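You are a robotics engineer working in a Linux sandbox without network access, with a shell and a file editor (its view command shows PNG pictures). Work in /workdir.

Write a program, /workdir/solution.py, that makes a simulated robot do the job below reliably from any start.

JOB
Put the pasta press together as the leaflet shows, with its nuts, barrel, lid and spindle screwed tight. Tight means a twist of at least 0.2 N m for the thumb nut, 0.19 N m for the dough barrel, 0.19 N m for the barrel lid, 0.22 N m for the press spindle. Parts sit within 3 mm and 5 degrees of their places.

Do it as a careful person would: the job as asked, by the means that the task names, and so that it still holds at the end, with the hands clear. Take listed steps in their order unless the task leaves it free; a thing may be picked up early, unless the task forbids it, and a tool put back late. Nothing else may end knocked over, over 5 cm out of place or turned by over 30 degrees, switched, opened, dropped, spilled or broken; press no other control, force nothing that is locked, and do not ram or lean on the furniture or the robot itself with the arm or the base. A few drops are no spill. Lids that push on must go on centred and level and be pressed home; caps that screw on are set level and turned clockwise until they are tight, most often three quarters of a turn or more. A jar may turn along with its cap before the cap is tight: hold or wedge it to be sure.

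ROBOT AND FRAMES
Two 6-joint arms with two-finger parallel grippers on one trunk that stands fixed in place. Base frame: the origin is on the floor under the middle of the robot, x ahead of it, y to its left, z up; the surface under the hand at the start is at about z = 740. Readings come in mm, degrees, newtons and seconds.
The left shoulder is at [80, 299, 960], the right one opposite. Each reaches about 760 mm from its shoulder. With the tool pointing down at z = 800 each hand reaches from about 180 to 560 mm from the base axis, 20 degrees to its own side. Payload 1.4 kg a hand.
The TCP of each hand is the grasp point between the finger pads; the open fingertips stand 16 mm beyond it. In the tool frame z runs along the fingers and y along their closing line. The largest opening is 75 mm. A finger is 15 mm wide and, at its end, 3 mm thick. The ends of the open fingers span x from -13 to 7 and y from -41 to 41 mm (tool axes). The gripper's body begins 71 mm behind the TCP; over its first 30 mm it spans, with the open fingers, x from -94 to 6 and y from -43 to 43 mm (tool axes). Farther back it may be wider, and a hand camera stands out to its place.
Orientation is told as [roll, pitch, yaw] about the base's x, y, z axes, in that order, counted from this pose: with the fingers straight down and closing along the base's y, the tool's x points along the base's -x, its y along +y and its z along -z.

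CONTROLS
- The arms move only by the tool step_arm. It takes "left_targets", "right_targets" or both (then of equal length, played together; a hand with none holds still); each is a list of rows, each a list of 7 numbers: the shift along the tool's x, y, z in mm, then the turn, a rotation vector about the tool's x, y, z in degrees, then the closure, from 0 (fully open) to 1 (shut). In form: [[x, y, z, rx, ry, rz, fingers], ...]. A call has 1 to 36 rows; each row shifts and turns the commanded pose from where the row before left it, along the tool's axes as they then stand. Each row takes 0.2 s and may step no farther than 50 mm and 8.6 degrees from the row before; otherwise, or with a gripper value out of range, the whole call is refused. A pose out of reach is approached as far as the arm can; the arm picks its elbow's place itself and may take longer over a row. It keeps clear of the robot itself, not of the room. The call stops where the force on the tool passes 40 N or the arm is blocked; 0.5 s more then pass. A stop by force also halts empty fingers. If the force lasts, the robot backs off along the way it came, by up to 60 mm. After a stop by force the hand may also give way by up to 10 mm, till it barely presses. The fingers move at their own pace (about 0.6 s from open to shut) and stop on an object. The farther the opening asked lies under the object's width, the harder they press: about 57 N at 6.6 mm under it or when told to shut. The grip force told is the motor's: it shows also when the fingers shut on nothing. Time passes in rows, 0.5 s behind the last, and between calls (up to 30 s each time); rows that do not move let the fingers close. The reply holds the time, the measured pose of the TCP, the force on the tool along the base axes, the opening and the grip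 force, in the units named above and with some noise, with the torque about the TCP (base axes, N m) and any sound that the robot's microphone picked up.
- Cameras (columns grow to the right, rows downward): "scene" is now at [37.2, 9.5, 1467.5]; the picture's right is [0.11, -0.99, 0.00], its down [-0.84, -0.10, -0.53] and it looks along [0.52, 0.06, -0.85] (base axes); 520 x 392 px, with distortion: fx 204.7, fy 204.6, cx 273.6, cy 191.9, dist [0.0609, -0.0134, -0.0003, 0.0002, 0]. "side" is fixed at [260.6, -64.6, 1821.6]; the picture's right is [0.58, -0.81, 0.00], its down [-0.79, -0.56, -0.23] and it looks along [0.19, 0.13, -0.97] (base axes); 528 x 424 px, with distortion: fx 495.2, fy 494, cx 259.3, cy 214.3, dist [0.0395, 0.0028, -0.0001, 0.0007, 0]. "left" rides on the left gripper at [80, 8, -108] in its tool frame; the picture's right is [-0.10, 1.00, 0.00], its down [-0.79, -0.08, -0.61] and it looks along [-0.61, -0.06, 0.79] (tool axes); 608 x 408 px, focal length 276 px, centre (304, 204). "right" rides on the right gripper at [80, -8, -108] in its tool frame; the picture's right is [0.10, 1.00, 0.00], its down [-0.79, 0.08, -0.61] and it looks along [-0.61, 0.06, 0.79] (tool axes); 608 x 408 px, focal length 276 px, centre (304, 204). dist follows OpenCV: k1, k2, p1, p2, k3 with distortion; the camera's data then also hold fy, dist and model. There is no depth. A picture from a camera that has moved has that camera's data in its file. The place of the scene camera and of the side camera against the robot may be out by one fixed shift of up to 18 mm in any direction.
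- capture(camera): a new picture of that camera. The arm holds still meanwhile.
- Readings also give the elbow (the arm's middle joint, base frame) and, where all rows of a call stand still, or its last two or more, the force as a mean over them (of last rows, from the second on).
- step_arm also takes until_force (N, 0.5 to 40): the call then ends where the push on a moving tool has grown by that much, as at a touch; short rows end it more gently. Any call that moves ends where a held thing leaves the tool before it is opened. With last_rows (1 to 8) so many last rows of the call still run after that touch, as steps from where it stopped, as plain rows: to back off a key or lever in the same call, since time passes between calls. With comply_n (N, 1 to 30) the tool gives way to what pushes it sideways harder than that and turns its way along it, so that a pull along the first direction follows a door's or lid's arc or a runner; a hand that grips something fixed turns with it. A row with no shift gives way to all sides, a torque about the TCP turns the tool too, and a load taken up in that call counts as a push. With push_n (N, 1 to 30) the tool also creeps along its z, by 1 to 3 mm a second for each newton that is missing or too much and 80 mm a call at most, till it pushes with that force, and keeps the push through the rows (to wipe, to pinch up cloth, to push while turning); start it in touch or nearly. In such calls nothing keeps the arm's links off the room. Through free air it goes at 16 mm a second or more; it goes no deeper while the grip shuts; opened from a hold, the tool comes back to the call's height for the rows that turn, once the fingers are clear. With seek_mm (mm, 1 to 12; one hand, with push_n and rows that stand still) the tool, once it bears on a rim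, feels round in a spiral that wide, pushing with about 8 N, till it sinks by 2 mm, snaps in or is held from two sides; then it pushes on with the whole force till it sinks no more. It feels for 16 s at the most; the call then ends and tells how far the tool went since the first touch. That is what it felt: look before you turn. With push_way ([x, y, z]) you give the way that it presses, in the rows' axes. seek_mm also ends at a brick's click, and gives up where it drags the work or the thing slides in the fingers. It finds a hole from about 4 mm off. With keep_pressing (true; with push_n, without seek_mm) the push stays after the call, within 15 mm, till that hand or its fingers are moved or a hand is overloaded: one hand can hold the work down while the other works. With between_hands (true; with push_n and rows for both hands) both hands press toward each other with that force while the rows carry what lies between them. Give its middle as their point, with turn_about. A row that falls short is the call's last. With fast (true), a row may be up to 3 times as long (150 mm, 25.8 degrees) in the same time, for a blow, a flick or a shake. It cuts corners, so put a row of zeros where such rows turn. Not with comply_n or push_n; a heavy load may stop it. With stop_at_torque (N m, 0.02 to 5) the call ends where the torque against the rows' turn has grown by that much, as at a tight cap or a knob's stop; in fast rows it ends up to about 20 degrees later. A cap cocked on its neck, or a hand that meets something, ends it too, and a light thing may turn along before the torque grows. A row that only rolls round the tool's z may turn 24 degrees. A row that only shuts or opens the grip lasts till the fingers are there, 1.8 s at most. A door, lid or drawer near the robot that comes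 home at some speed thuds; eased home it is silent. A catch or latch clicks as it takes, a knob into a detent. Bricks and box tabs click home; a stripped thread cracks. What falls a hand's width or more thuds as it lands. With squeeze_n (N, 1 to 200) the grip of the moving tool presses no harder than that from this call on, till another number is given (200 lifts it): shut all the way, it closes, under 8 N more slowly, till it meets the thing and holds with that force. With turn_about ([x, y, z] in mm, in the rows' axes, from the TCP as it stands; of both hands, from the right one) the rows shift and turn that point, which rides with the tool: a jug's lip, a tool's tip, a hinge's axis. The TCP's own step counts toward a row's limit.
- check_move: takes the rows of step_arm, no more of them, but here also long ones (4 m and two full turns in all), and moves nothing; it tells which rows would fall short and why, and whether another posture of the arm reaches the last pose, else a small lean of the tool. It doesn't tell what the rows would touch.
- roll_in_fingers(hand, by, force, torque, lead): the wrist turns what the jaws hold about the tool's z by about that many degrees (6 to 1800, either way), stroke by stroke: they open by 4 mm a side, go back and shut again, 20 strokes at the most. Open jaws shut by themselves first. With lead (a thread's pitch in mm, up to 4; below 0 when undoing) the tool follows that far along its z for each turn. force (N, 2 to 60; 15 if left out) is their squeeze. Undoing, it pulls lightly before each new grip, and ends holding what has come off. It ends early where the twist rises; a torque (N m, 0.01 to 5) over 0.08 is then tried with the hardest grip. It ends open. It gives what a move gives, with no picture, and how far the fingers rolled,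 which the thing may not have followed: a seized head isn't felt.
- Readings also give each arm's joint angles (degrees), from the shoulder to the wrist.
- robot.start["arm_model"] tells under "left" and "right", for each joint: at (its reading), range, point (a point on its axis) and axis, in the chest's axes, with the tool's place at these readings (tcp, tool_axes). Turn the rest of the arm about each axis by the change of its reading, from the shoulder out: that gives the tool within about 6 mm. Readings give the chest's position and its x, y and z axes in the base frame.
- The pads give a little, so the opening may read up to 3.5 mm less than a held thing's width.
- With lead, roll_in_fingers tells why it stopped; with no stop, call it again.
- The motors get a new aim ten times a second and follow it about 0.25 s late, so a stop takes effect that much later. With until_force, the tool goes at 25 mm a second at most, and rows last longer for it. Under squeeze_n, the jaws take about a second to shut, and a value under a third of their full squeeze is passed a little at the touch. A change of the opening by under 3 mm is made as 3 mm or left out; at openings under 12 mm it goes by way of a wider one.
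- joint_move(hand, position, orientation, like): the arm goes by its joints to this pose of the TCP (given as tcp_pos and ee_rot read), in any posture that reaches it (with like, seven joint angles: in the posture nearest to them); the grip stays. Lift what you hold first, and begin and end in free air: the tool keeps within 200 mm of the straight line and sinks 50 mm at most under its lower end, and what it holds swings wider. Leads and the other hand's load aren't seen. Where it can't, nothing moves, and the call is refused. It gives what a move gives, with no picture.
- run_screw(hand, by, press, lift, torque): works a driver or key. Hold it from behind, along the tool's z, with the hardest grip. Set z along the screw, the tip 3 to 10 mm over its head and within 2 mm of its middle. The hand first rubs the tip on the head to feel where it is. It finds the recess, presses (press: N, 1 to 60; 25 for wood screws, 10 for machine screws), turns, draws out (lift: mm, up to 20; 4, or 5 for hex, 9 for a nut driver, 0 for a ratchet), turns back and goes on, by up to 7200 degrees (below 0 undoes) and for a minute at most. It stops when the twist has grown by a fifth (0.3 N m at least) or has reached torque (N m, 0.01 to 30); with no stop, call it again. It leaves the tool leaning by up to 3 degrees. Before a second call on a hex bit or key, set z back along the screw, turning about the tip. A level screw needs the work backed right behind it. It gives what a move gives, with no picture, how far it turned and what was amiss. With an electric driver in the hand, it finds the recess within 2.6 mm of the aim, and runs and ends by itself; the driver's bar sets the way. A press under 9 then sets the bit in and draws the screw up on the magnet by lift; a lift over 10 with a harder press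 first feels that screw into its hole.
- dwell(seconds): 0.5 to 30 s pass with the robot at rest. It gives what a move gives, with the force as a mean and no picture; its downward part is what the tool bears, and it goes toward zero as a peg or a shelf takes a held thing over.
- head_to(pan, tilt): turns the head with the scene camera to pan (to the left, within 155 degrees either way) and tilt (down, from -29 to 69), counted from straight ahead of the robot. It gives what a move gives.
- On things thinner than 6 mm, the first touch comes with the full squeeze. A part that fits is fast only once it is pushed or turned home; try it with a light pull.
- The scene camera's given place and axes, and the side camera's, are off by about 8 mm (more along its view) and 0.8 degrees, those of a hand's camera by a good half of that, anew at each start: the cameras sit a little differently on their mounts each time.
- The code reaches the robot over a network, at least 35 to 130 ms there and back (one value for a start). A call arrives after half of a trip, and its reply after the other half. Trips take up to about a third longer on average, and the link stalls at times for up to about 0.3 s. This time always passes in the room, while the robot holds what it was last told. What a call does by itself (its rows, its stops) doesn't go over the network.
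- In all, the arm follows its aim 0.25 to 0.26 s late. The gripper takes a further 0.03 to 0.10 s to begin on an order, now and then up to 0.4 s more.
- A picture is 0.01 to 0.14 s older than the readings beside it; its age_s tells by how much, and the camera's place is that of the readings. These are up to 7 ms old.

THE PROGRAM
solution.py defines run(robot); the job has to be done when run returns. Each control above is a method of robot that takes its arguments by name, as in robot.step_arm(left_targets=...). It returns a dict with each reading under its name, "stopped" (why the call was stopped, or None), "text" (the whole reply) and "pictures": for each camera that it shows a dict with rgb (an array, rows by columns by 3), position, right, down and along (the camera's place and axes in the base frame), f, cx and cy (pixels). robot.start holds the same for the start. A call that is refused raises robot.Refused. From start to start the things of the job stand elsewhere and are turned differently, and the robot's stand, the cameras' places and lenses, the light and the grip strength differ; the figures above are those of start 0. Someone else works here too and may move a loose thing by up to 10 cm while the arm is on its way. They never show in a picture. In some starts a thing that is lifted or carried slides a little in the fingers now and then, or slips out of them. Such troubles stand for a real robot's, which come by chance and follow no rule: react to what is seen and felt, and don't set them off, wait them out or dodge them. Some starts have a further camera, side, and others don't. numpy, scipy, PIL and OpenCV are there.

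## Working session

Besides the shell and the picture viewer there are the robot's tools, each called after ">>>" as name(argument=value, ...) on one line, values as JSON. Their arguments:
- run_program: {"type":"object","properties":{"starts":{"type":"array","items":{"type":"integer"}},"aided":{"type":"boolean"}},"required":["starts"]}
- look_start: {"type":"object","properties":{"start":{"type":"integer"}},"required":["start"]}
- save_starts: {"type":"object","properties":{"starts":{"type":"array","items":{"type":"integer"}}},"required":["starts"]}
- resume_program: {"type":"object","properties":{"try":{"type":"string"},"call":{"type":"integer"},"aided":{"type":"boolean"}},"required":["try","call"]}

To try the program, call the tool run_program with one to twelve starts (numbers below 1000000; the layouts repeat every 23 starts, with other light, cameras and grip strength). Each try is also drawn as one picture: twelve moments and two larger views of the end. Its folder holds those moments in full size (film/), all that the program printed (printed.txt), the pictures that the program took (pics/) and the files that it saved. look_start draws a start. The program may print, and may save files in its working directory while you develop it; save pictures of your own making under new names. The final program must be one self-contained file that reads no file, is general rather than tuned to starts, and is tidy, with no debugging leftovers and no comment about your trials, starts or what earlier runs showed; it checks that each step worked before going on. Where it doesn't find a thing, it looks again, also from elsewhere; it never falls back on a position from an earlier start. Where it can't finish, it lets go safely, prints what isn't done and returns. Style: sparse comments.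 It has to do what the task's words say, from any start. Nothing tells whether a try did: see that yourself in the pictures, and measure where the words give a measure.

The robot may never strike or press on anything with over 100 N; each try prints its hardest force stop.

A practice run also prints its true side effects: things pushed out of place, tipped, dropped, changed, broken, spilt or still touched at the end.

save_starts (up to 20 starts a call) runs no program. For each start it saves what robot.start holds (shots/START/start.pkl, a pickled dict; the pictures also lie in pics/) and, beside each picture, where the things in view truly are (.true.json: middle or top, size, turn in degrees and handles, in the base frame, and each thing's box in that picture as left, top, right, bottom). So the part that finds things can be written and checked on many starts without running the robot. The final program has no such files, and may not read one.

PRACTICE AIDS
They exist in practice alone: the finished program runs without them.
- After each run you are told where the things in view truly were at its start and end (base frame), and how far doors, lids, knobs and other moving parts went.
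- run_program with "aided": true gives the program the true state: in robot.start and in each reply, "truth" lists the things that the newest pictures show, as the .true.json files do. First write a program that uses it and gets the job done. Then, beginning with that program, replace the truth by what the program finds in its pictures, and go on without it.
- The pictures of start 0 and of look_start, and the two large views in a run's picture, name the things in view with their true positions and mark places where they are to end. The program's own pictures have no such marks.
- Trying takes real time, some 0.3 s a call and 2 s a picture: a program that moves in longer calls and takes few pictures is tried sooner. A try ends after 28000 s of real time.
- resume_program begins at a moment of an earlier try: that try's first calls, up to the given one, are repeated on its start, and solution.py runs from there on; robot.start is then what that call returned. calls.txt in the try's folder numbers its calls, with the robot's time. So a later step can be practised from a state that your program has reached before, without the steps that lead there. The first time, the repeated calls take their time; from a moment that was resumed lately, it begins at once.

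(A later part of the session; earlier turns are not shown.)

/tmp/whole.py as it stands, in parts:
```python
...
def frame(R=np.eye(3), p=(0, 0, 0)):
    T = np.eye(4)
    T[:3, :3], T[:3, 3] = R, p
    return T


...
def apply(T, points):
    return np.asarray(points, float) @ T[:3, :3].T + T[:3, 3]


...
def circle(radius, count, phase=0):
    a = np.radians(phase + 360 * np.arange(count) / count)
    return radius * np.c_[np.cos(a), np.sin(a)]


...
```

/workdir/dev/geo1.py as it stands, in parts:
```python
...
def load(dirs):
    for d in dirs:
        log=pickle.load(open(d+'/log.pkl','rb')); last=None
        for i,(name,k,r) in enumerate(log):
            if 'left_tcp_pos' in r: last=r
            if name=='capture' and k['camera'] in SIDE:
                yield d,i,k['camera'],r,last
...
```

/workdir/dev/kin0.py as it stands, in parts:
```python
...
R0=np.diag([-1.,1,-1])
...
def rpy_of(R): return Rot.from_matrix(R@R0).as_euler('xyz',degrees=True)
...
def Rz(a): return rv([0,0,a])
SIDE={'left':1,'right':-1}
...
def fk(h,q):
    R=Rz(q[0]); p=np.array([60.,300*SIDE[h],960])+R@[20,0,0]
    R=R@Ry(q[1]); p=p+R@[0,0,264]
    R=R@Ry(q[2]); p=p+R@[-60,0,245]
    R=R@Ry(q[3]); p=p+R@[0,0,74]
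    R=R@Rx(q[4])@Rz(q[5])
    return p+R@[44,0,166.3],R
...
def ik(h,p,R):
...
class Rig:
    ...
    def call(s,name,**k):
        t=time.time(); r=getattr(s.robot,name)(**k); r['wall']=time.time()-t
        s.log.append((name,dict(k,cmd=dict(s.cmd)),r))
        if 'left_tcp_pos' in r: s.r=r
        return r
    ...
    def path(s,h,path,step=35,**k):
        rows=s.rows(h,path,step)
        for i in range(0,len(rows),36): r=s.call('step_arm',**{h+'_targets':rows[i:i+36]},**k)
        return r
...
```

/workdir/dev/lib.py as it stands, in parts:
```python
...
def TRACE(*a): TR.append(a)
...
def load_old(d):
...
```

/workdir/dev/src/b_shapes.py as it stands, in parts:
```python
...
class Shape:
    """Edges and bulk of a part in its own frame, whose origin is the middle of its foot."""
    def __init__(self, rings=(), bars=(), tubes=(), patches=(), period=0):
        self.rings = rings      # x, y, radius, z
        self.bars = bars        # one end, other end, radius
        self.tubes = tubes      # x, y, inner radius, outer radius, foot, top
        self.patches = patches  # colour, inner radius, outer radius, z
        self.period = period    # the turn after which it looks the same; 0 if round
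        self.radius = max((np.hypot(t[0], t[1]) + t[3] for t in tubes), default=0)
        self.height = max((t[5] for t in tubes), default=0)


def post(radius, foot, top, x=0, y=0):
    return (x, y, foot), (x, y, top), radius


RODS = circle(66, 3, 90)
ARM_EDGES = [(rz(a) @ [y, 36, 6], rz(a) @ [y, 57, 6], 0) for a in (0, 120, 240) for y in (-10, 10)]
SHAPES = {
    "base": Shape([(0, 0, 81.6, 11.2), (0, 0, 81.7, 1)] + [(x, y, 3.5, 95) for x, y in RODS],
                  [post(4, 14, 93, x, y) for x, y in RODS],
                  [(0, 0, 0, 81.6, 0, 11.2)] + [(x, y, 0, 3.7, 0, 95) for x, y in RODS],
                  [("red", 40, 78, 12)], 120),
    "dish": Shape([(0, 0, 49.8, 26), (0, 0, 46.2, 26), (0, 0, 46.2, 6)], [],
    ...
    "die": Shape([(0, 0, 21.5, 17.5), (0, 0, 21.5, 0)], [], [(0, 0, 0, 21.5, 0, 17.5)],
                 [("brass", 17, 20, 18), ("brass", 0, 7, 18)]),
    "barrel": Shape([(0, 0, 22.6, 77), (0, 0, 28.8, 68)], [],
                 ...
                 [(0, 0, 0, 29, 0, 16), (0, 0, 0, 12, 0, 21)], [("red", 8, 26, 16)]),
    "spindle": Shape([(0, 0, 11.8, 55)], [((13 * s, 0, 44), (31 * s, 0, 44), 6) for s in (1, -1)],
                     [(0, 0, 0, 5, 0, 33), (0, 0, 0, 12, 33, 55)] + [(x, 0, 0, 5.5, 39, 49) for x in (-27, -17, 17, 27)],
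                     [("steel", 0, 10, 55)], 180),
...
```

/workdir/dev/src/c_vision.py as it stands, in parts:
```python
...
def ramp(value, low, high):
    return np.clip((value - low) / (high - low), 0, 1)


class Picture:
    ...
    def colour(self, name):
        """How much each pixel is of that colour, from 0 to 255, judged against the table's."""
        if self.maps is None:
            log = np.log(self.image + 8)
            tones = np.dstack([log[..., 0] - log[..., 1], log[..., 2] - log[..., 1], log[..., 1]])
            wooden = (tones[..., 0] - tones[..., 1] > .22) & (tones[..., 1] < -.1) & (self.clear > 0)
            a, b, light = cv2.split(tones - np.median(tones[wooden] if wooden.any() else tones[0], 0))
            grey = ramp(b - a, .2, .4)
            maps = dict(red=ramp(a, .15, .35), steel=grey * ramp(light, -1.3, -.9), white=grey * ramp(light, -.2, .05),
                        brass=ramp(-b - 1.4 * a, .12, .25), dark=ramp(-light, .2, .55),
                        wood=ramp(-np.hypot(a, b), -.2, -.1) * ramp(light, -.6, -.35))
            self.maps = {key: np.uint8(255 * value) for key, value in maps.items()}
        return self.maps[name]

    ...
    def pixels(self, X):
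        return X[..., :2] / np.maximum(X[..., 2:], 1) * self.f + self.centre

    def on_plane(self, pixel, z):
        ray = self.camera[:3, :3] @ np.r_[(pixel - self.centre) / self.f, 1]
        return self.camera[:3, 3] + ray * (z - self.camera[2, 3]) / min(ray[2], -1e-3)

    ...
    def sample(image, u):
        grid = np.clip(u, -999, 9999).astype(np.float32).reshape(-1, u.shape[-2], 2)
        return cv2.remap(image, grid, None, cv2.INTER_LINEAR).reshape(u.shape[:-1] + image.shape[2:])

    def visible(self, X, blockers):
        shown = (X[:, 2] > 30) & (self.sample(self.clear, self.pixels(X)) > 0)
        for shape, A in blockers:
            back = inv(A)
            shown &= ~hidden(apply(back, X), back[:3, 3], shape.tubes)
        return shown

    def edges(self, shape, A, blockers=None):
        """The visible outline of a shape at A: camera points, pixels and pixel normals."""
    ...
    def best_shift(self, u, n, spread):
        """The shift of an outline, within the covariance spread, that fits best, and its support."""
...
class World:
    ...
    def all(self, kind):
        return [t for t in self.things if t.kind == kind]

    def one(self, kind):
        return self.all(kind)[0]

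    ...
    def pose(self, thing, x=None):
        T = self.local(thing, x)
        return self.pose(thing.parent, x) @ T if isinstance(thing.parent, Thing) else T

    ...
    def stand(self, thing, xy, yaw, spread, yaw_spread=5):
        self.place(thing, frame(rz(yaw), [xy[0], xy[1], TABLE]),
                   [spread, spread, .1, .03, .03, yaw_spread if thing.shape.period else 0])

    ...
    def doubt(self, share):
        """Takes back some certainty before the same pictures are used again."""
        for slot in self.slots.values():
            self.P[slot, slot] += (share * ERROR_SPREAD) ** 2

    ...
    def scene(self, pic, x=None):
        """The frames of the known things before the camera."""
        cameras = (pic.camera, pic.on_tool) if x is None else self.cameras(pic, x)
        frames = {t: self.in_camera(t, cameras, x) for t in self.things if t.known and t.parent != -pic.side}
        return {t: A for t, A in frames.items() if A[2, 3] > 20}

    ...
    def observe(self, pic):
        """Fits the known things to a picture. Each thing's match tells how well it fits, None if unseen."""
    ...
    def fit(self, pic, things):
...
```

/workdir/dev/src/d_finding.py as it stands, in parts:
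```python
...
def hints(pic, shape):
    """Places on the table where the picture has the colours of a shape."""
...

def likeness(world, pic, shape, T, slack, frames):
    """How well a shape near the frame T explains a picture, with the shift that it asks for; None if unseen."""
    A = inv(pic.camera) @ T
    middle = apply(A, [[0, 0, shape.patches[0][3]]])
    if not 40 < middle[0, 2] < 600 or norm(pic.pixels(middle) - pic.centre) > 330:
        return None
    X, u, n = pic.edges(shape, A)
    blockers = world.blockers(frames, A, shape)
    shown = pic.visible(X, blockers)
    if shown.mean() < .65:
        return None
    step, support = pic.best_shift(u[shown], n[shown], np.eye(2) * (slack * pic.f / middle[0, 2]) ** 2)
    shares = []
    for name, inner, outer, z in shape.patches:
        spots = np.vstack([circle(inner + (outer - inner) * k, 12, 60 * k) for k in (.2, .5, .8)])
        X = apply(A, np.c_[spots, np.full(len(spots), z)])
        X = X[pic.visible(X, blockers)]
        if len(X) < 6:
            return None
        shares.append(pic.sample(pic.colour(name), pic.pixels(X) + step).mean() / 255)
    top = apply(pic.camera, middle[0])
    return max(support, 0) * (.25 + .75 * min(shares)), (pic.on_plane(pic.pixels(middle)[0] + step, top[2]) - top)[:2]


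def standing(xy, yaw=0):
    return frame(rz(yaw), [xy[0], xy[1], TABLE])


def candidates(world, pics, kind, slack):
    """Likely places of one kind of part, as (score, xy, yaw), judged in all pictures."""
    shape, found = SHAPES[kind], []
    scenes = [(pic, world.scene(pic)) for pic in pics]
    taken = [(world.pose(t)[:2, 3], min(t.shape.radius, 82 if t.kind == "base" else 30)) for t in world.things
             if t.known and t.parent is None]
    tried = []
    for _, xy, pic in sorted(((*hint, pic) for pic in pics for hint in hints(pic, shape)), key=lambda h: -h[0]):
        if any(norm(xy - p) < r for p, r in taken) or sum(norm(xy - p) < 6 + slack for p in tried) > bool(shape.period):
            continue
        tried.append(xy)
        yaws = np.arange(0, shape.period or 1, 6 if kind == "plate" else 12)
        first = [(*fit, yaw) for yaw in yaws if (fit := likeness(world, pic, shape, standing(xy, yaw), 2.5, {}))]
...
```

View /tmp/a.png

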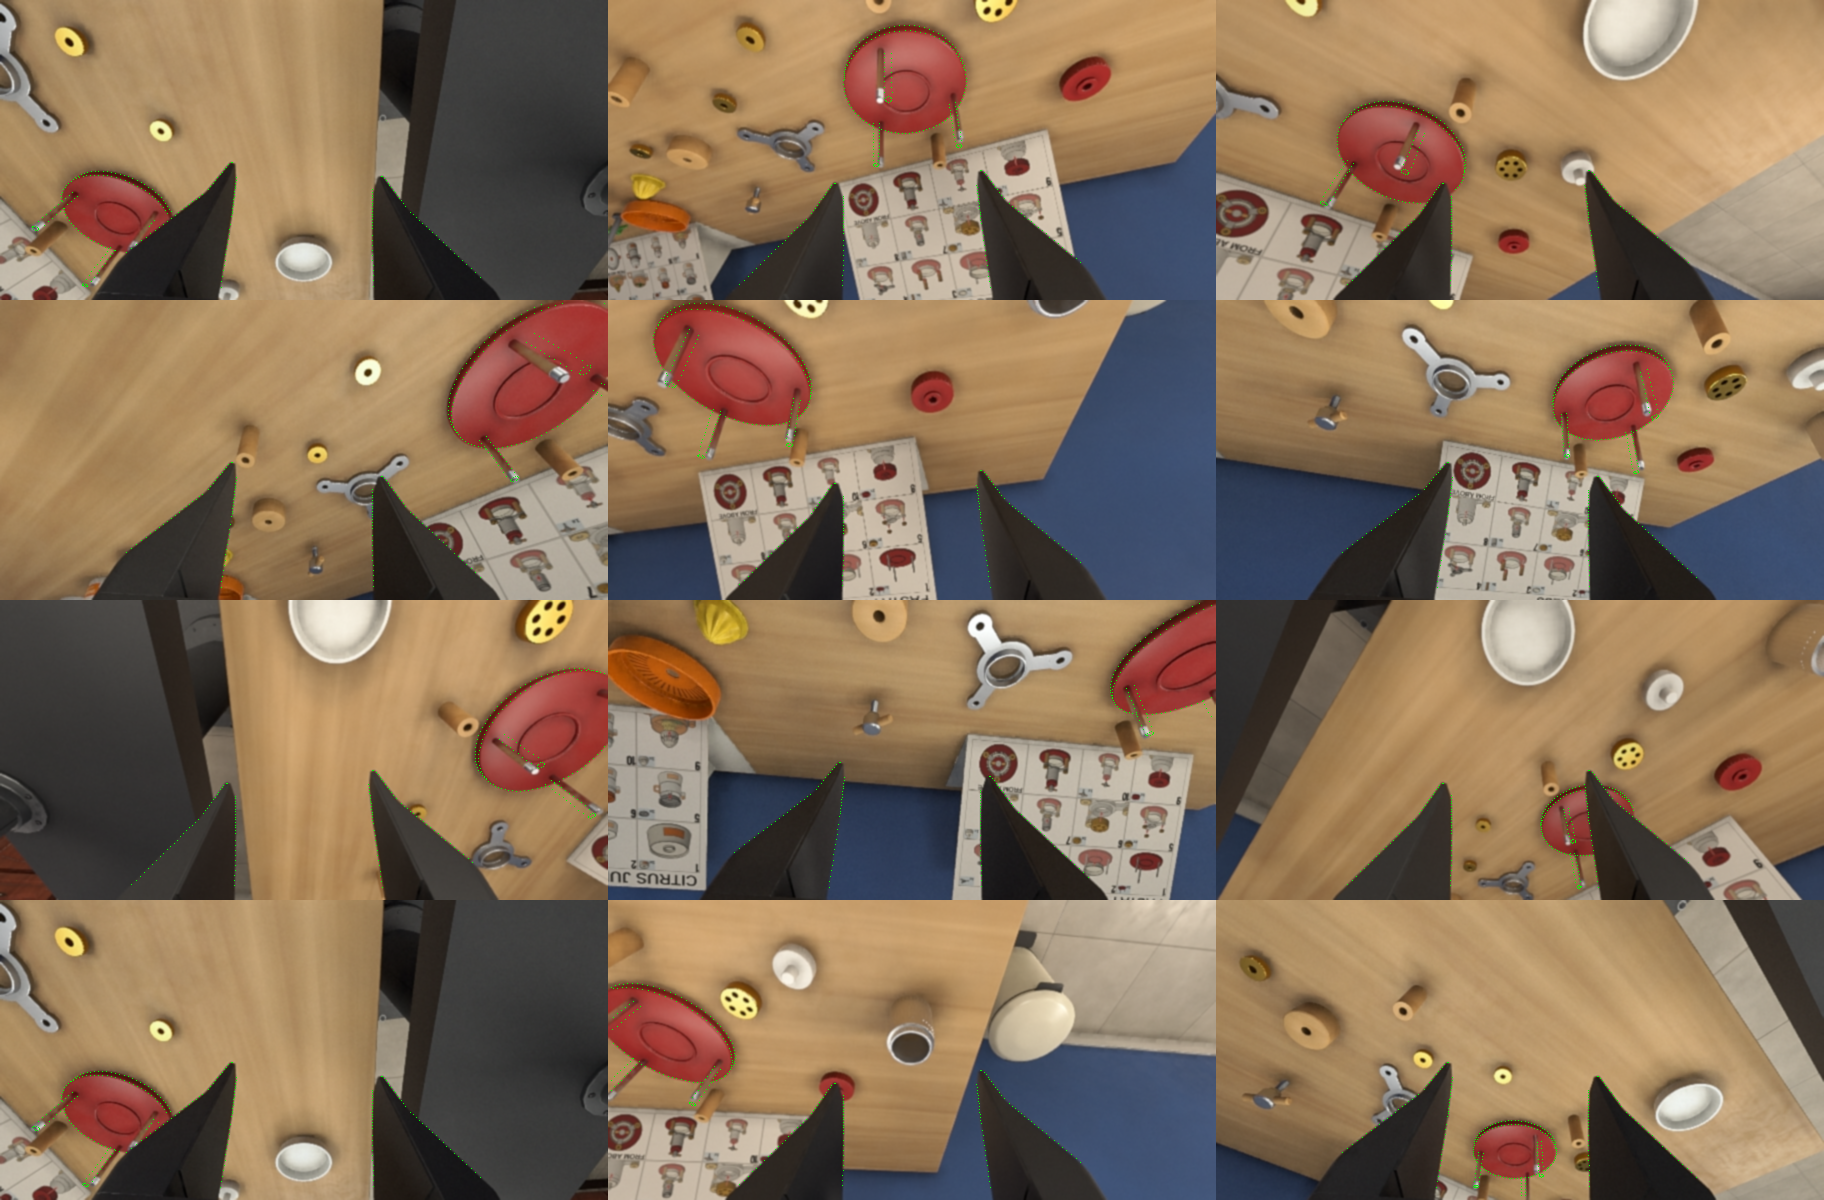

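```bash
cd /workdir/dev; export OMP_NUM_THREADS=1 OPENBLAS_NUM_THREADS=1; python3 - <<'E'
s=open('src/d_finding.py').read()
a=s.index('def likeness'); 
s=s[:a]+'''def likeness(world, pic, shape, T, slack, frames):
    """How well a shape near the frame T explains a picture, with the shift that it asks for; None if unseen."""
    A = inv(pic.camera) @ T
    middle = apply(A, [[0, 0, shape.patches[0][3]]])
    if not 40 < middle[0, 2] < 600 or norm(pic.pixels(middle) - pic.centre) > 330:
        return None
    X, u, n = pic.edges(shape, A)
    blockers = world.blockers(frames, A, shape)
    shown = pic.visible(X, blockers)
    if shown.mean() < .65:
        return None
    step, support = pic.best_shift(u[shown], n[shown], np.eye(2) * (slack * pic.f / middle[0, 2]) ** 2)

    def share(name, inner, outer, z, blockers):
        spots = np.vstack([circle(inner + (outer - inner) * k, 12, 60 * k) for k in (.2, .5, .8)])
        X = apply(A, np.c_[spots, np.full(len(spots), z)])
        X = X[pic.visible(X, blockers)]
        return pic.sample(pic.colour(name), pic.pixels(X) + step).mean() / 255 if len(X) >= 6 else .6

    colours = min(share(*patch, blockers) for patch in shape.patches)
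    ground = share("wood", shape.radius + 5, shape.radius + 15, 0, blockers + [(shape, A)])
    top = apply(pic.camera, middle[0])
    step = (pic.on_plane(pic.pixels(middle)[0] + step, top[2]) - top)[:2]
    return max(support, 0) * (.25 + .75 * colours) * ramp(ground, 0, .6), step


def standing(xy, yaw=0):
    return frame(rz(yaw), [xy[0], xy[1], TABLE])


def verdict(world, scenes, shape, xy, yaw, slack):
    """The score of a place over all pictures, and the place made better."""
    fits = [fit for pic, frames in scenes if (fit := likeness(world, pic, shape, standing(xy, yaw), slack, frames))]
    if not fits:
        return 0, xy, yaw
    scores = np.array([fit[0] for fit in fits])
    score = (scores ** 2).sum() / (scores.sum() + .1) * min(1, .3 + np.mean(scores > .2))
    return score, xy + np.average([fit[1] for fit in fits], 0, scores ** 3 + 1e-9), yaw


def best_turn(world, pics, shape, xy, slack):
    scenes = [(pic, {}) for pic in sorted(pics, key=lambda pic: norm(pic.camera[:2, 3] - xy))[:10]]
    yaws = np.arange(0, shape.period, 4)
    rough = max((verdict(world, scenes, shape, xy, yaw, slack) for yaw in yaws), key=lambda v: v[0])
    return max((verdict(world, scenes, shape, xy, rough[2] + d, slack) for d in range(-2, 3)), key=lambda v: v[0])[2]


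def candidates(world, pics, kind, slack):
    """Likely places of one kind of part, as (score, xy, yaw)."""
    shape, scenes = SHAPES[kind], [(pic, world.scene(pic)) for pic in pics]
    taken = [(world.pose(t)[:2, 3], t.shape.core) for t in world.things if t.known and t.parent is None]
    tried, found = [], []
    for _, xy, pic in sorted(((*hint, pic) for pic in pics for hint in hints(pic, shape)), key=lambda h: -h[0]):
        if any(norm(xy - p) < r for p, r in taken) or sum(norm(xy - p) < 6 + slack for p in tried) > 1:
            continue
        tried.append(xy)
        yaws = np.arange(0, shape.period or 1, max(shape.period // 18, 1))
        score, xy, yaw = max((verdict(world, [(pic, {})], shape, xy, yaw, 2.5) for yaw in yaws), key=lambda v: v[0])
        if score > .15:
            found.append(verdict(world, scenes, shape, xy, yaw, slack))
    return found


def locate(world, pics, slack, least=.3):
    """Gives the things whose places are not known the best free candidates."""
    kinds = {t.kind for t in world.things if not t.known}
    found = [(*c, kind) for kind in kinds for c in candidates(world, pics, kind, slack)]
    taken = []
    for score, xy, yaw, kind in sorted(found, key=lambda c: -c[0]):
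        shape, missing = SHAPES[kind], [t for t in world.all(kind) if not t.known]
        TRACE("candidate", kind, round(score, 2), xy, yaw)
        if missing and score > least and all(norm(xy - p) > .8 * (r + shape.core) for p, r in taken):
            world.stand(missing[0], xy, best_turn(world, pics, shape, xy, 1.5) if shape.period else 0, slack + 1)
            taken.append((xy, shape.core))


def calibrate(world, pics):
    """Learns the arms' errors and the parts' places together, beginning with the base's red disc."""
    def go_through():
        for pic in sorted(pics, key=lambda pic: norm(pic.camera[:3, 3] - world.pose(base)[:3, 3])):
            world.observe(pic)

    base = world.one("base")
    for pic in pics:
        world.observe(pic)
    spots = [xy for pic in pics for score, xy in hints(pic, DISC)[:1] if score > .5]
    if not spots:
        return
    base.shape = DISC
    world.stand(base, np.median(spots, 0), 0, 25)
    for slack, least in ((5, .45), (2, .3), (1.5, .3)):
        go_through()
        go_through()
        locate(world, pics, slack, least)
        world.doubt(.3)
        if slack == 2:
            base.shape, xy = SHAPES["base"], world.pose(base)[:2, 3]
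            world.stand(base, xy, best_turn(world, pics, base.shape, xy, 1), 2, 2)
    go_through()
'''
open('src/d_finding.py','w').write(s)
s=open('src/b_shapes.py').read()
s=s.replace('''        self.height = max(''','''        self.core = self.radius if self.radius > 80 else min(self.radius, 33)
        self.height = max(''')
s=s.replace('''SHAPES = {
    "base": Shape([(0, 0, 81.6, 11.2), (0, 0, 81.7, 1)] + [(x, y, 3.5, 95) for x, y in RODS],
                  [post(4, 14, 93, x, y) for x, y in RODS],
                  [(0, 0, 0, 81.6, 0, 11.2)] + [(x, y, 0, 3.7, 0, 95) for x, y in RODS],
                  [("red", 40, 78, 12)], 120),''','''DISC = Shape([(0, 0, 81.6, 11.2), (0, 0, 81.7, 1)], [], [(0, 0, 0, 81.6, 0, 11.2)], [("red", 40, 78, 12)])
SHAPES = {
    "base": Shape(DISC.rings + [(x, y, 3.5, 95) for x, y in RODS], [post(4, 14, 93, x, y) for x, y in RODS],
                  DISC.tubes + [(x, y, 0, 3.7, 0, 95) for x, y in RODS], DISC.patches, 120),''')
s=s.replace('''[("brass", 17, 20, 18), ("brass", 0, 7, 18)]''','''[("brass", 17, 20, 18), ("brass", 0, 7, 18), ("spotted", 11, 14, 18)]''')
s=s.replace('''[((13 * s, 0, 44), (31 * s, 0, 44), 6) for s in (1, -1)],''','''[((13 * s, 0, 44), (31 * s, 0, 44), 6) for s in (1, -1)] + [post(4.5, 3, 31)],''').replace("(0, 0, 0, 5, 0, 33)","(0, 0, 0, 4.3, 0, 33)")
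open('src/b_shapes.py','w').write(s)
s=open('src/c_vision.py').read()
s=s.replace('''                        wood=ramp''','''                        spotted=ramp(cv2.morphologyEx(light, cv2.MORPH_BLACKHAT, np.ones((15, 15))), .2, .5),
                        wood=ramp''').replace("            self.maps = {key","            maps[\"spotted\"] = cv2.dilate(maps[\"spotted\"], np.ones((3, 3)))\n            self.maps = {key")
open('src/c_vision.py','w').write(s)
E
(python3 t6.py 0 1 2 3 4 5 > /tmp/o1 2>&1 & python3 t6.py 6 7 8 9 10 11 > /tmp/o2 2>&1; wait); cat /tmp/o1 /tmp/o2 | sed 's/np.float64//g'
```

```text
0 t 64 missing [] gauge [-0.67 -4.56] -0.12 err 1.1 [] {'base': 0.1, 'plate': 0.3, 'spindle': 0.4}
    low true [('leg', 0.53), ('plate', 0.55), ('piston', 0.56), ('nut', 0.56)] high false [('nut@die', 0.29), ('spindle@[580. 510.]', 0.27), ('spindle@[ 531. -156.]', 0.26), ('spindle@[ 534. -158.]', 0.26)]
1 t 36 missing [] gauge [-4.05 -3.84] -0.08 err 2.2 [('plate', (1.7)), ('spindle', (2.2))] {'base': -0.5, 'plate': 0.3, 'spindle': -9.2}
    low true [('spindle', 0.53), ('leg', 0.56), ('plate', 0.59), ('leg', 0.6)] high false [('nut@die', 0.34), ('spindle@[ 554. -248.]', 0.3), ('barrel@[ 541. -287.]', 0.29), ('spindle@[ 548. -235.]', 0.28)]
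2 t 27 missing [] gauge [-4.65 -1.93] 0.11 err 2.6 [('spindle', (2.6))] {'base': -0.2, 'plate': -0.3, 'spindle': -6.6}
    low true [('spindle', 0.42), ('nut', 0.5), ('nut', 0.53), ('die', 0.57)] high false [('nut@die', 0.34), ('spindle@[331. -92.]', 0.25), ('spindle@nut', 0.24), ('spindle@[329. -92.]', 0.24)]
3 t 34 missing [] gauge [ 8.13 -4.39] -0.52 err 1.3 [] {'base': 0.3, 'plate': 0.1, 'spindle': 0.3}
    low true [('leg', 0.44), ('plate', 0.47), ('holder', 0.53), ('leg', 0.57)] high false [('nut@die', 0.32), ('spindle@[ 603. -302.]', 0.31), ('spindle@[ 603. -314.]', 0.29), ('spindle@[ 603. -322.]', 0.27)]
4 t 62 missing [] gauge [ 6.17 -4.24] 0.1 err 1.5 [('plate', (1.5)), ('nut', (1.5))] {'base': 0.2, 'plate': 0.0, 'spindle': 0.2}
    low true [('plate', 0.49), ('leg', 0.56), ('die', 0.57), ('barrel', 0.61)] high false [('spindle@[ 686. -773.]', 0.38), ('nut@die', 0.33), ('dish@[ 493. -765.]', 0.3), ('dish@[ 497. -765.]', 0.29)]
5 t 36 missing [] gauge [ 0.25 -0.08] -0.0 err 2.0 [('nut', (2.0)), ('piston', (1.5))] {'base': -0.1, 'plate': -0.3, 'spindle': -0.5}
    low true [('plate', 0.47), ('nut', 0.54), ('piston', 0.54), ('die', 0.55)] high false [('nut@die', 0.27), ('spindle@leg', 0.26), ('piston@die', 0.26), ('spindle@[ 559. -191.]', 0.26)]
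6 t 68 missing [] gauge [-6.82  0.13] -0.01 err 1.2 [] {'base': -0.3, 'plate': 0.1, 'spindle': -0.9}
    low true [('plate', 0.53), ('piston', 0.57), ('leg', 0.6), ('nut', 0.61)] high false [('nut@die', 0.36), ('spindle@[ 686. -207.]', 0.31), ('spindle@leg', 0.3), ('spindle@[ 553. -389.]', 0.28)]
7 t 35 missing [] gauge [ 1.48 -2.65] -0.16 err 2.2 [('nut', (2.2))] {'base': -0.0, 'plate': -0.2, 'spindle': 0.8}
    low true [('nut', 0.47), ('plate', 0.51), ('leg', 0.55), ('leg', 0.59)] high false [('nut@[ 678. -760.]', 0.41), ('spindle@[464. -98.]', 0.31), ('spindle@[465. -99.]', 0.31), ('spindle@[463. -99.]', 0.3)]
8 t 24 missing [] gauge [ 0.97 -1.13] -0.13 err 1.5 [('lid', (1.5))] {'base': 0.3, 'plate': 0.3, 'spindle': -17.7}
    low true [('die', 0.51), ('spindle', 0.51), ('nut', 0.58), ('plate', 0.59)] high false [('nut@die', 0.31), ('spindle@[ 578. -109.]', 0.3), ('spindle@[ 577. -154.]', 0.27), ('spindle@nut', 0.26)]
9 t 32 missing [] gauge [ 4.51 -4.23] -0.18 err 1.4 [] {'base': -0.3, 'plate': 0.4, 'spindle': 0.3}
    low true [('plate', 0.55), ('leg', 0.58), ('barrel', 0.59), ('die', 0.59)] high false [('nut@die', 0.33), ('dish@[ 504. -762.]', 0.31), ('spindle@[ 675. -129.]', 0.31), ('spindle@[668.  66.]', 0.31)]
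10 t 63 missing [] gauge [ 0.63 -1.29] 0.11 err 2.1 [('plate', (2.1)), ('spindle', (1.9))] {'base': -0.2, 'plate': -0.3, 'spindle': -8.4}
    low true [('leg', 0.47), ('plate', 0.48), ('spindle', 0.51), ('nut', 0.59)] high false [('nut@die', 0.33), ('spindle@[705. -29.]', 0.26), ('spindle@leg', 0.26), ('spindle@[710. -22.]', 0.25)]
11 t 34 missing [] gauge [7.58 5.88] 0.62 err 1.2 [] {'base': 0.1, 'plate': 0.3, 'spindle': -2.8}
    low true [('leg', 0.54), ('leg', 0.62), ('holder', 0.62), ('die', 0.63)] high false [('nut@die', 0.36), ('spindle@leg', 0.35), ('spindle@[ 448. -183.]', 0.29), ('spindle@[ 454. -211.]', 0.28)]
```

```bash
cd /workdir/dev; cat > t8.py <<'E'
from lib import *
for s in range(0,12,2):
    pics,_=load_old(f'../runs/008_start{s}')
    for sd in (1,-1):
        P=[p for p in pics if p.side==sd and p.gap>70]; Q=np.array([p.q for p in P]); L=np.array([p.lag for p in P])[1:]; d=np.diff(Q,axis=0)
        print(s,sd,' | '.join(f"{-L[d[:,j]>1,j].mean():.2f}~{L[d[:,j]>1,j].std():.2f} {-L[d[:,j]<-1,j].mean():.2f}~{L[d[:,j]<-1,j].std():.2f}" for j in range(6)))
E
python3 t8.py; cat ../runs/007_start0/out.txt | head -24 | cut -c1-200
```

```text
0 1 0.62~0.01 -0.21~0.17 | 1.46~0.21 -1.49~0.14 | 0.96~0.11 -0.99~0.25 | 0.95~0.29 -1.53~0.35 | 1.28~0.00 -1.26~0.14 | 1.06~0.22 -1.05~0.17
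0 -1 0.02~0.29 -0.52~0.09 | 0.70~0.21 -1.72~0.12 | 1.26~0.10 -0.50~0.58 | 1.44~0.39 -1.63~0.38 | 0.93~0.09 -1.15~0.00 | 1.04~0.17 -1.37~0.22
2 1 0.03~0.06 0.12~0.41 | 1.26~0.38 -1.03~0.13 | 0.75~0.07 -1.16~0.16 | 1.36~0.01 -1.24~0.11 | 0.98~0.00 -1.05~0.19 | 0.88~0.12 -0.79~0.39
2 -1 0.13~0.11 -0.56~0.11 | 0.65~0.46 -1.59~0.21 | 0.70~0.20 -0.10~0.98 | 1.50~0.04 -1.67~0.71 | 1.10~0.19 -1.30~0.00 | 1.11~0.14 -1.13~0.18
4 1 0.51~0.06 -0.19~0.21 | 1.17~0.01 -1.44~0.20 | 0.78~0.09 -1.10~0.06 | 1.59~0.22 -1.33~0.07 | 1.10~0.00 -1.04~0.05 | 1.10~0.05 -0.98~0.17
4 -1 0.06~0.22 -0.37~0.06 | 1.20~0.05 -1.65~0.22 | 1.11~0.07 -1.10~0.18 | 1.51~0.45 -1.15~0.38 | 0.89~0.23 -0.83~0.00 | 1.19~0.19 -1.25~0.06
6 1 0.33~0.03 -0.17~0.26 | 1.13~0.08 -1.72~0.03 | 1.05~0.15 -1.38~0.19 | 1.61~0.02 -1.34~0.09 | 1.05~0.00 -0.97~0.07 | 1.36~0.02 -1.10~0.27
6 -1 0.01~0.18 -0.43~0.13 | 1.01~0.12 -1.36~0.10 | 0.95~0.08 -0.83~0.31 | 0.97~0.14 -1.27~0.19 | 1.24~0.11 -1.39~0.00 | 1.24~0.06 -1.20~0.08
8 1 0.24~0.39 -0.13~0.19 | 1.20~0.33 -1.60~0.40 | 1.22~0.30 -0.89~0.34 | 1.36~0.13 -1.43~0.29 | 1.18~0.00 -1.09~0.09 | 1.07~0.16 -1.22~0.15
8 -1 0.07~0.37 -0.42~0.17 | 0.94~0.14 -1.91~0.06 | 1.15~0.32 -0.56~0.45 | 1.06~0.25 -1.29~0.24 | 0.70~0.61 -0.89~0.00 | 1.05~0.27 -1.07~0.26
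10 1 0.60~0.05 0.08~0.23 | 1.09~0.19 -1.58~0.06 | 0.77~0.29 -0.58~0.28 | 0.91~0.49 -1.19~0.03 | 1.12~0.00 -1.05~0.10 | 1.29~0.26 -1.08~0.21
10 -1 -0.02~0.40 -0.27~0.01 | 1.04~0.23 -1.53~0.21 | 0.85~0.34 -0.81~0.40 | 1.25~0.52 -1.53~0.34 | 1.09~0.13 -1.06~0.00 | 1.17~0.32 -1.24~0.06
l A [-0.2 -0.   1.4] [2.2 0.7 1.9] [-0.5  0.1 -0.5] [ 1.1  1.3 -2.3] [-1.4  0.2 -1. ]
       [-0.1 -0.5  0.3 -0.2 -0.2 -0.2] [ 0.3 -0.  -0.4  0.2  0.1  0.8] [-0.1  0.1  0.   0.  -0.2 -0.4]
l B [-0.1  1.5 -2.7] [ 0.7 -0.6  0.9] [-1.3 -0.3 -0.4] [ 0.7 -0.9  2.2] [ 0.4  0.6 -3.3]
       [ 0.1  0.1  0.5 -0.4 -0.2 -0.3] [ 0.1 -0.  -0.2  0.2  0.4  1.3] [-0.2 -0.1  0.2 -0.1 -0.1 -0.3]
l C [0.1 0.3 4.4] [-0.5  0.2  3.8] [ 0.3 -0.6  2.3] [ 0.5 -1.4  1.8] [-0.9  0.7 -1. ]
       [ 0.  -0.4 -0.3  0.6  0.1  0.3] [ 0.  -0.5 -0.1  0.4  0.1  0. ] [ 0.  -0.1 -0.3  0.3  0.1  0. ]
l D [ 0.8  1.2 -1.8] [ 1.4 -0.9 -2.2] [ 0.2 -0.6 -2.3] [-0.8  0.7 -2. ] [ 0.1  0.2 -2.2]
       [ 0.2  0.2  0.1 -0.2  0.1  0.6] [ 0.2  0.3  0.  -0.5  0.3 -0.2] [ 0.1  0.3  0.1 -0.3  0.4 -0. ]
l A [-0.4  1.1  2.5] [ 2.1 -2.1  1. ] [ 0.6 -1.3 -0.5] [-1.8  1.3 -0.4] [ 0.7 -0.7 -0.7]
       [ 0.1 -0.5  0.2  0.1  0.1 -0.3] [-0.   0.2 -0.6  0.   0.2  1.3] [ 0.   0.1 -0.  -0.3  0.  -0.5]
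l B [-2.   0.9 -1.8] [-1.3 -3.9  0.5] [-0.8  0.2 -2.5] [-0.2  0.5  1.1] [1.2 1.  0.2]
       [-0.1  0.3  0.1  0.3 -0.  -0.6] [-0.5  0.  -0.2 -0.2  0.  -0.2] [-0.  -0.1  0.7 -0.7  0.  -0.1]
l C [-0.2  0.5  2.9] [-0.3 -1.   2. ] [-1.   0.5 -1.2] [ 1.5 -1.4  1.4] [ 0.4 -1.2  0.9]
       [-0.  -0.7  0.3 -0.1  0.   0.5] [-0.1 -0.  -0.4  0.4  0.1 -0.1] [ 0.  -0.1  0.4 -0.2  0.2  0.2]
l D [-0.3  1.1 -2.9] [ 2.8 -0.9 -3.6] [ 1.7 -0.5 -3.6] [-0.1  0.4 -3.3] [ 0.5 -1.1 -3.7]
       [ 0.1  0.3  0.2 -0.2  0.1 -0.4] [ 0.4  0.5  0.  -0.7  0.4  0.6] [ 0.3  0.5  0.1 -0.6  0.4  0.7]
r A [2.3 2.8 1.4] [2.5 2.2 0. ] [-0.4 -1.6  1. ] [-1.  -2.9 -1.3] [2.1 2.7 1. ]
       [-0.1  0.5 -1.2  0.4 -0.3 -0.2] [-0.1  0.2 -0.4 -0.4  0.1  0.2] [ 0.1  0.2 -0.4  0.8  0.2 -0.6]
r B [-0.5 -3.4 -1.4] [-2.1  1.3  0.9] [ 0.3 -0.8 -3. ] [-1.8  0.6  0.8] [1.8 0.5 0.9]
       [-0.1  0.   0.3  0.2  0.2 -0.6] [ 0.1 -0.1 -0.1  0.3 -0.2  1.2] [-0.1  0.3  0.2 -0.2 -0.1  0. ]
r C [-0.2 -1.3  3.4] [1.1 0.5 2.9] [-2.1 -2.6 -3.1] [-0.6 -0.9 -1.6] [1.1 1.  1.4]
       [-0.1 -0.2 -0.5  0.8 -0.1 -0.2] [-0.1 -0.  -0.6  0.4 -0.2 -0. ] [-0.  -0.1  1.  -0.3 -0.1  0.1]
r D [-1.1 -1.7 -3.2] [ 0.2  1.8 -3.9] [ 0.2  0.5 -3.9] [-0.6 -0.2 -3.7] [ 1.2  1.9 -4.1]
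       [-0.   0.2  0.4 -0.1  0.  -0.4] [ 0.1  0.4  0.3 -0.7 -0.1  0.5] [ 0.   0.3  0.4 -0.6  0.1  0.5]
```

```bash
cd /workdir; cat > dev/exp/e6.py <<'E'
import sys
def run(robot):
    sys.stdout=open('out.txt','w')
    g=Rig(robot); out={}
    for h in SIDE:
        s=SIDE[h]; p=np.array([330,s*60,900.]); R=Rz(-s*40)@R0
        g.call('joint_move',hand=h,position=list(p+[0,0,30]),orientation=list(rpy_of(R))); g.cmd[h]=(p+[0,0,30],R)
        q0=ik(h,p,R); rec=[]; sg=np.array([.35,1,-1,1,1,1])
        def to(cs):
            g.path(h,[fk(h,c) for c in cs],step=50); rec.append((cs[-1]-q0,ik(h,*g.pose(h))-q0))
        to([q0-3*sg])
        for a in list(np.arange(-1.5,3.01,.15))+list(np.arange(1.5,-3.01,-.15)): to([q0+a*sg])
        out[h,'creep']=rec; rec=[]
        # pulses on top of a centred command
        for a in (1.4,1.7,2,2.3,2.6,3,3.5):
            for d in (1,1,-1,-1):
                q=ik(h,*g.pose(h)); to([q]); to([q+d*a*sg,q])
        out[h,'pulse']=rec
        p=np.array([230,s*500,1000.]); R=Rz(s*45)@R0
        g.call('joint_move',hand=h,position=list(p),orientation=list(rpy_of(R))); g.cmd[h]=(p,R)
    pickle.dump(out,open('rec.pkl','wb'))
E
cat dev/kin0.py dev/exp/e6.py > solution.py
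```

```text
(no output)
```

>>> run_program(starts=[0,4])

```text
start 0: the program ran to its end; ended at 202 s after 242 calls; force stops 0; side effects: none; picture: runs/009_start0/film.png
truly, at the start (base frame, mm): pasta press base middle [519.0, 35.0, 787.0], turned 95.0 degrees; pasta dish middle [489.0, 215.0, 753.0], turned -42.0 degrees; three-armed plate middle [621.0, -182.0, 749.0], turned -90.0 degrees; wooden leg middle [403.0, -51.0, 770.0], turned -82.0 degrees; wooden leg middle [661.0, 99.0, 770.0], turned 109.0 degrees; wooden leg middle [477.0, -94.0, 770.0], turned -2.0 degrees; pasta die middle [377.0, 368.0, 749.0], turned 38.0 degrees; dough piston middle [640.0, 167.0, 761.0], turned -167.0 degrees; dough barrel middle [324.0, 207.0, 778.0], turned -172.0 degrees; barrel lid middle [516.0, 426.0, 751.0], turned -76.0 degrees; press spindle middle [410.0, -117.0, 767.0], turned -87.0 degrees; thumb nut middle [321.0, -63.0, 747.0], turned 126.0 degrees; thumb nut middle [273.0, -3.0, 747.0], turned -128.0 degrees; thumb nut middle [414.0, -239.0, 747.0], turned -38.0 degrees; spindle holder middle [525.0, -315.0, 755.0], turned -90.0 degrees; small reamer cone middle [565.0, -495.0, 760.0], turned -90.0 degrees
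truly, at the end (base frame, mm): pasta press base middle [519.0, 35.0, 787.0], turned 95.0 degrees; pasta dish middle [489.0, 215.0, 753.0], turned -42.0 degrees; three-armed plate middle [621.0, -182.0, 749.0], turned -90.0 degrees; wooden leg middle [403.0, -51.0, 770.0], turned -82.0 degrees; wooden leg middle [661.0, 99.0, 770.0], turned 109.0 degrees; wooden leg middle [477.0, -94.0, 770.0], turned -2.0 degrees; pasta die middle [377.0, 368.0, 749.0], turned 38.0 degrees; dough piston middle [640.0, 167.0, 761.0], turned -167.0 degrees; dough barrel middle [324.0, 207.0, 778.0], turned -172.0 degrees; barrel lid middle [516.0, 426.0, 751.0], turned -76.0 degrees; press spindle middle [410.0, -117.0, 767.0], turned -87.0 degrees; thumb nut middle [321.0, -63.0, 747.0], turned 126.0 degrees; thumb nut middle [273.0, -3.0, 747.0], turned -128.0 degrees; thumb nut middle [414.0, -239.0, 747.0], turned -38.0 degrees; fine juice sieve middle [500.0, -635.0, 753.0], turned -90.0 degrees; small reamer cone middle [565.0, -495.0, 760.0], turned -90.0 degrees

start 4: the program ran to its end; ended at 208 s after 242 calls; force stops 0; side effects: none; picture: runs/009_start4/film.png
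truly, at the start (base frame, mm): pasta press base middle [503.0, 20.0, 787.0], turned -101.0 degrees; pasta dish middle [485.0, 428.0, 753.0], turned -136.0 degrees; three-armed plate middle [630.0, -168.0, 749.0], turned -86.0 degrees; wooden leg middle [610.0, -356.0, 770.0], turned -138.0 degrees; wooden leg middle [367.0, 28.0, 770.0], turned -6.0 degrees; wooden leg middle [310.0, -7.0, 770.0], turned -24.0 degrees; pasta die middle [271.0, 56.0, 749.0], turned 101.0 degrees; dough piston middle [409.0, 219.0, 761.0], turned -26.0 degrees; dough barrel middle [676.0, -6.0, 778.0], turned 144.0 degrees; barrel lid middle [592.0, 250.0, 751.0], turned 92.0 degrees; press spindle middle [457.0, -156.0, 767.0], turned 115.0 degrees; thumb nut middle [528.0, -156.0, 747.0], turned -43.0 degrees; thumb nut middle [515.0, -404.0, 747.0], turned 16.0 degrees; thumb nut middle [242.0, -180.0, 747.0], turned 38.0 degrees; spindle holder middle [525.0, -315.0, 755.0], turned -90.0 degrees
truly, at the end (base frame, mm): pasta press base middle [503.0, 20.0, 787.0], turned -101.0 degrees; pasta dish middle [485.0, 428.0, 753.0], turned -136.0 degrees; three-armed plate middle [630.0, -168.0, 749.0], turned -86.0 degrees; wooden leg middle [610.0, -356.0, 770.0], turned -138.0 degrees; wooden leg middle [367.0, 28.0, 770.0], turned -6.0 degrees; wooden leg middle [310.0, -7.0, 770.0], turned -24.0 degrees; pasta die middle [271.0, 56.0, 749.0], turned 101.0 degrees; dough piston middle [409.0, 219.0, 761.0], turned -26.0 degrees; dough barrel middle [676.0, -6.0, 778.0], turned 144.0 degrees; barrel lid middle [592.0, 250.0, 751.0], turned 92.0 degrees; press spindle middle [457.0, -156.0, 767.0], turned 115.0 degrees; thumb nut middle [528.0, -156.0, 747.0], turned -43.0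 degrees; thumb nut middle [515.0, -404.0, 747.0], turned 16.0 degrees; thumb nut middle [242.0, -180.0, 747.0], turned 38.0 degrees; fine juice sieve middle [500.0, -635.0, 753.0], turned -90.0 degrees; small reamer cone middle [565.0, -495.0, 760.0], turned -90.0 degrees
```

```bash
cd /workdir; python3 - <<'E'
import pickle,numpy as np,cv2
np.set_printoptions(precision=2,suppress=True,linewidth=200)
im=np.full((600,1800,3),255,np.uint8)
for k,(s,h) in enumerate([(0,'left'),(0,'right'),(4,'left'),(4,'right')]):
    o=pickle.load(open(f'runs/009_start{s}/rec.pkl','rb')); r=np.array(o[h,'creep'])
    for j in range(6):
        sc=110 if j==0 else 45; oy=150+300*(k//2)
        pts=np.int32(np.c_[150+300*j+r[:,0,j]*sc,oy-r[:,1,j]*sc]); cv2.polylines(im,[pts],False,(255,0,0) if k%2 else (0,0,255)); [cv2.circle(im,tuple(map(int,p)),2,(255,0,0) if k%2 else (0,0,255),-1) for p in pts]
        cv2.line(im,(300*j,oy),(300*j+300,oy),(0,0,0)); cv2.line(im,(150+300*j,0),(150+300*j,600),(0,0,0))
    if k in (0,3):
        r=np.array(o[h,'pulse']); d=(r[1::2,1]-r[0::2,1])*np.sign([1,1,-1,1,1,1]); print(h)
        for a,x in zip((1.4,1.7,2,2.3,2.6,3,3.5),d.reshape(7,4,6)): print(a,*x.T)
cv2.imwrite('/tmp/a.png',im)
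E
```

```text
left
1.4 [ 0.07  0.01 -0.12  0.  ] [-0.03  0.01 -0.08 -0.01] [-0.04  0.06 -0.1  -0.05] [-0.01  0.05 -0.12 -0.04] [-0.    0.   -0.01 -0.  ] [-0.03  0.01 -0.01 -0.3 ]
1.7 [ 0.08  0.07 -0.01  0.06] [ 0.1   0.08 -0.07  0.04] [ 0.14  0.1  -0.1   0.06] [ 0.13  0.11 -0.11  0.02] [ 0.01  0.11 -0.11 -0.  ] [ 0.28  0.47 -0.21 -0.14]
2 [ 0.01  0.06 -0.06 -0.05] [-0.02  0.1  -0.05  0.03] [ 0.11  0.18 -0.07 -0.12] [ 0.11  0.17 -0.09 -0.14] [ 0.1   0.11 -0.21 -0.  ] [ 0.41  0.36 -0.46 -0.35]
2.3 [-0.02  0.08 -0.03  0.03] [ 0.08 -0.01 -0.06  0.06] [ 0.1  -0.01 -0.45 -0.74] [ 0.11 -0.02 -0.27 -0.38] [ 0.21  0.2  -0.2  -0.18] [ 0.38  0.28 -0.53 -0.37]
2.6 [-0.02  0.03 -0.01 -0.13] [ 0.34  0.07  0.01 -0.06] [ 0.64  0.13 -0.67 -0.77] [ 0.27  0.14 -0.36 -0.36] [ 0.3   0.31 -0.18 -0.37] [ 0.68  0.53 -0.71 -0.83]
3 [0.07 0.04 0.01 0.04] [ 0.16  0.37 -0.16 -0.15] [ 0.12  0.31 -1.38 -1.12] [ 0.11  0.21 -0.59 -0.43] [ 0.5   0.5  -0.45 -0.34] [ 0.87  0.64 -0.79 -0.76]
3.5 [ 0.12  0.08 -0.11  0.03] [ 0.46  0.58 -0.16 -0.42] [ 0.43  0.51 -0.95 -1.53] [ 0.4   0.39 -0.55 -0.56] [ 0.8   0.67 -0.65 -0.51] [ 0.82  0.98 -0.61 -0.87]
right
1.4 [ 0.03  0.01  0.   -0.02] [ 0.04  0.08 -0.07 -0.  ] [ 0.09  0.11 -0.08 -0.  ] [ 0.05  0.13 -0.1  -0.  ] [ 0.1  0.1 -0.1 -0.1] [ 0.03  0.01 -0.   -0.02]
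1.7 [-0.01  0.03  0.01 -0.01] [ 0.04  0.1  -0.05  0.05] [ 0.03  0.12 -0.06  0.03] [ 0.08  0.11 -0.1   0.09] [ 0.2  0.2 -0.1 -0.2] [ 0.09  0.13 -0.19 -0.31]
2 [ 0.01 -0.03  0.05  0.02] [ 0.06  0.04  0.01 -0.02] [ 0.1   0.07 -0.37 -0.2 ] [ 0.13  0.13 -0.07 -0.06] [ 0.3  0.3 -0.2 -0.1] [ 0.31  0.07 -0.35 -0.38]
2.3 [ 0.03  0.14 -0.08 -0.08] [ 0.04  0.02 -0.04 -0.05] [ 0.28  0.24 -0.09 -0.52] [ 0.23  0.21 -0.03 -0.17] [ 0.4   0.4  -0.5  -0.29] [ 0.13  0.24 -0.58 -0.38]
2.6 [ 0.01 -0.   -0.17 -0.01] [-0.05  0.17 -0.04 -0.03] [ 0.03  0.57 -0.47 -0.83] [ 0.06  0.39 -0.12 -0.28] [ 0.5   0.59 -0.58 -0.47] [ 0.31  0.5  -0.67 -0.51]
3 [ 0.12 -0.02 -0.09  0.01] [ 0.25  0.29 -0.13 -0.04] [ 0.56  0.57 -1.26 -0.98] [ 0.48  0.37 -0.42 -0.32] [ 0.88  0.58 -0.76 -0.55] [ 0.82  0.68 -0.69 -0.59]
3.5 [ 0.07  0.16 -0.1  -0.18] [ 0.58  0.52 -0.41 -0.05] [ 0.96  1.01 -1.47 -1.26] [ 0.74  0.7  -0.76 -0.28] [ 1.06  0.94 -0.74 -0.8 ] [ 0.77  0.86 -0.8  -0.97]
```

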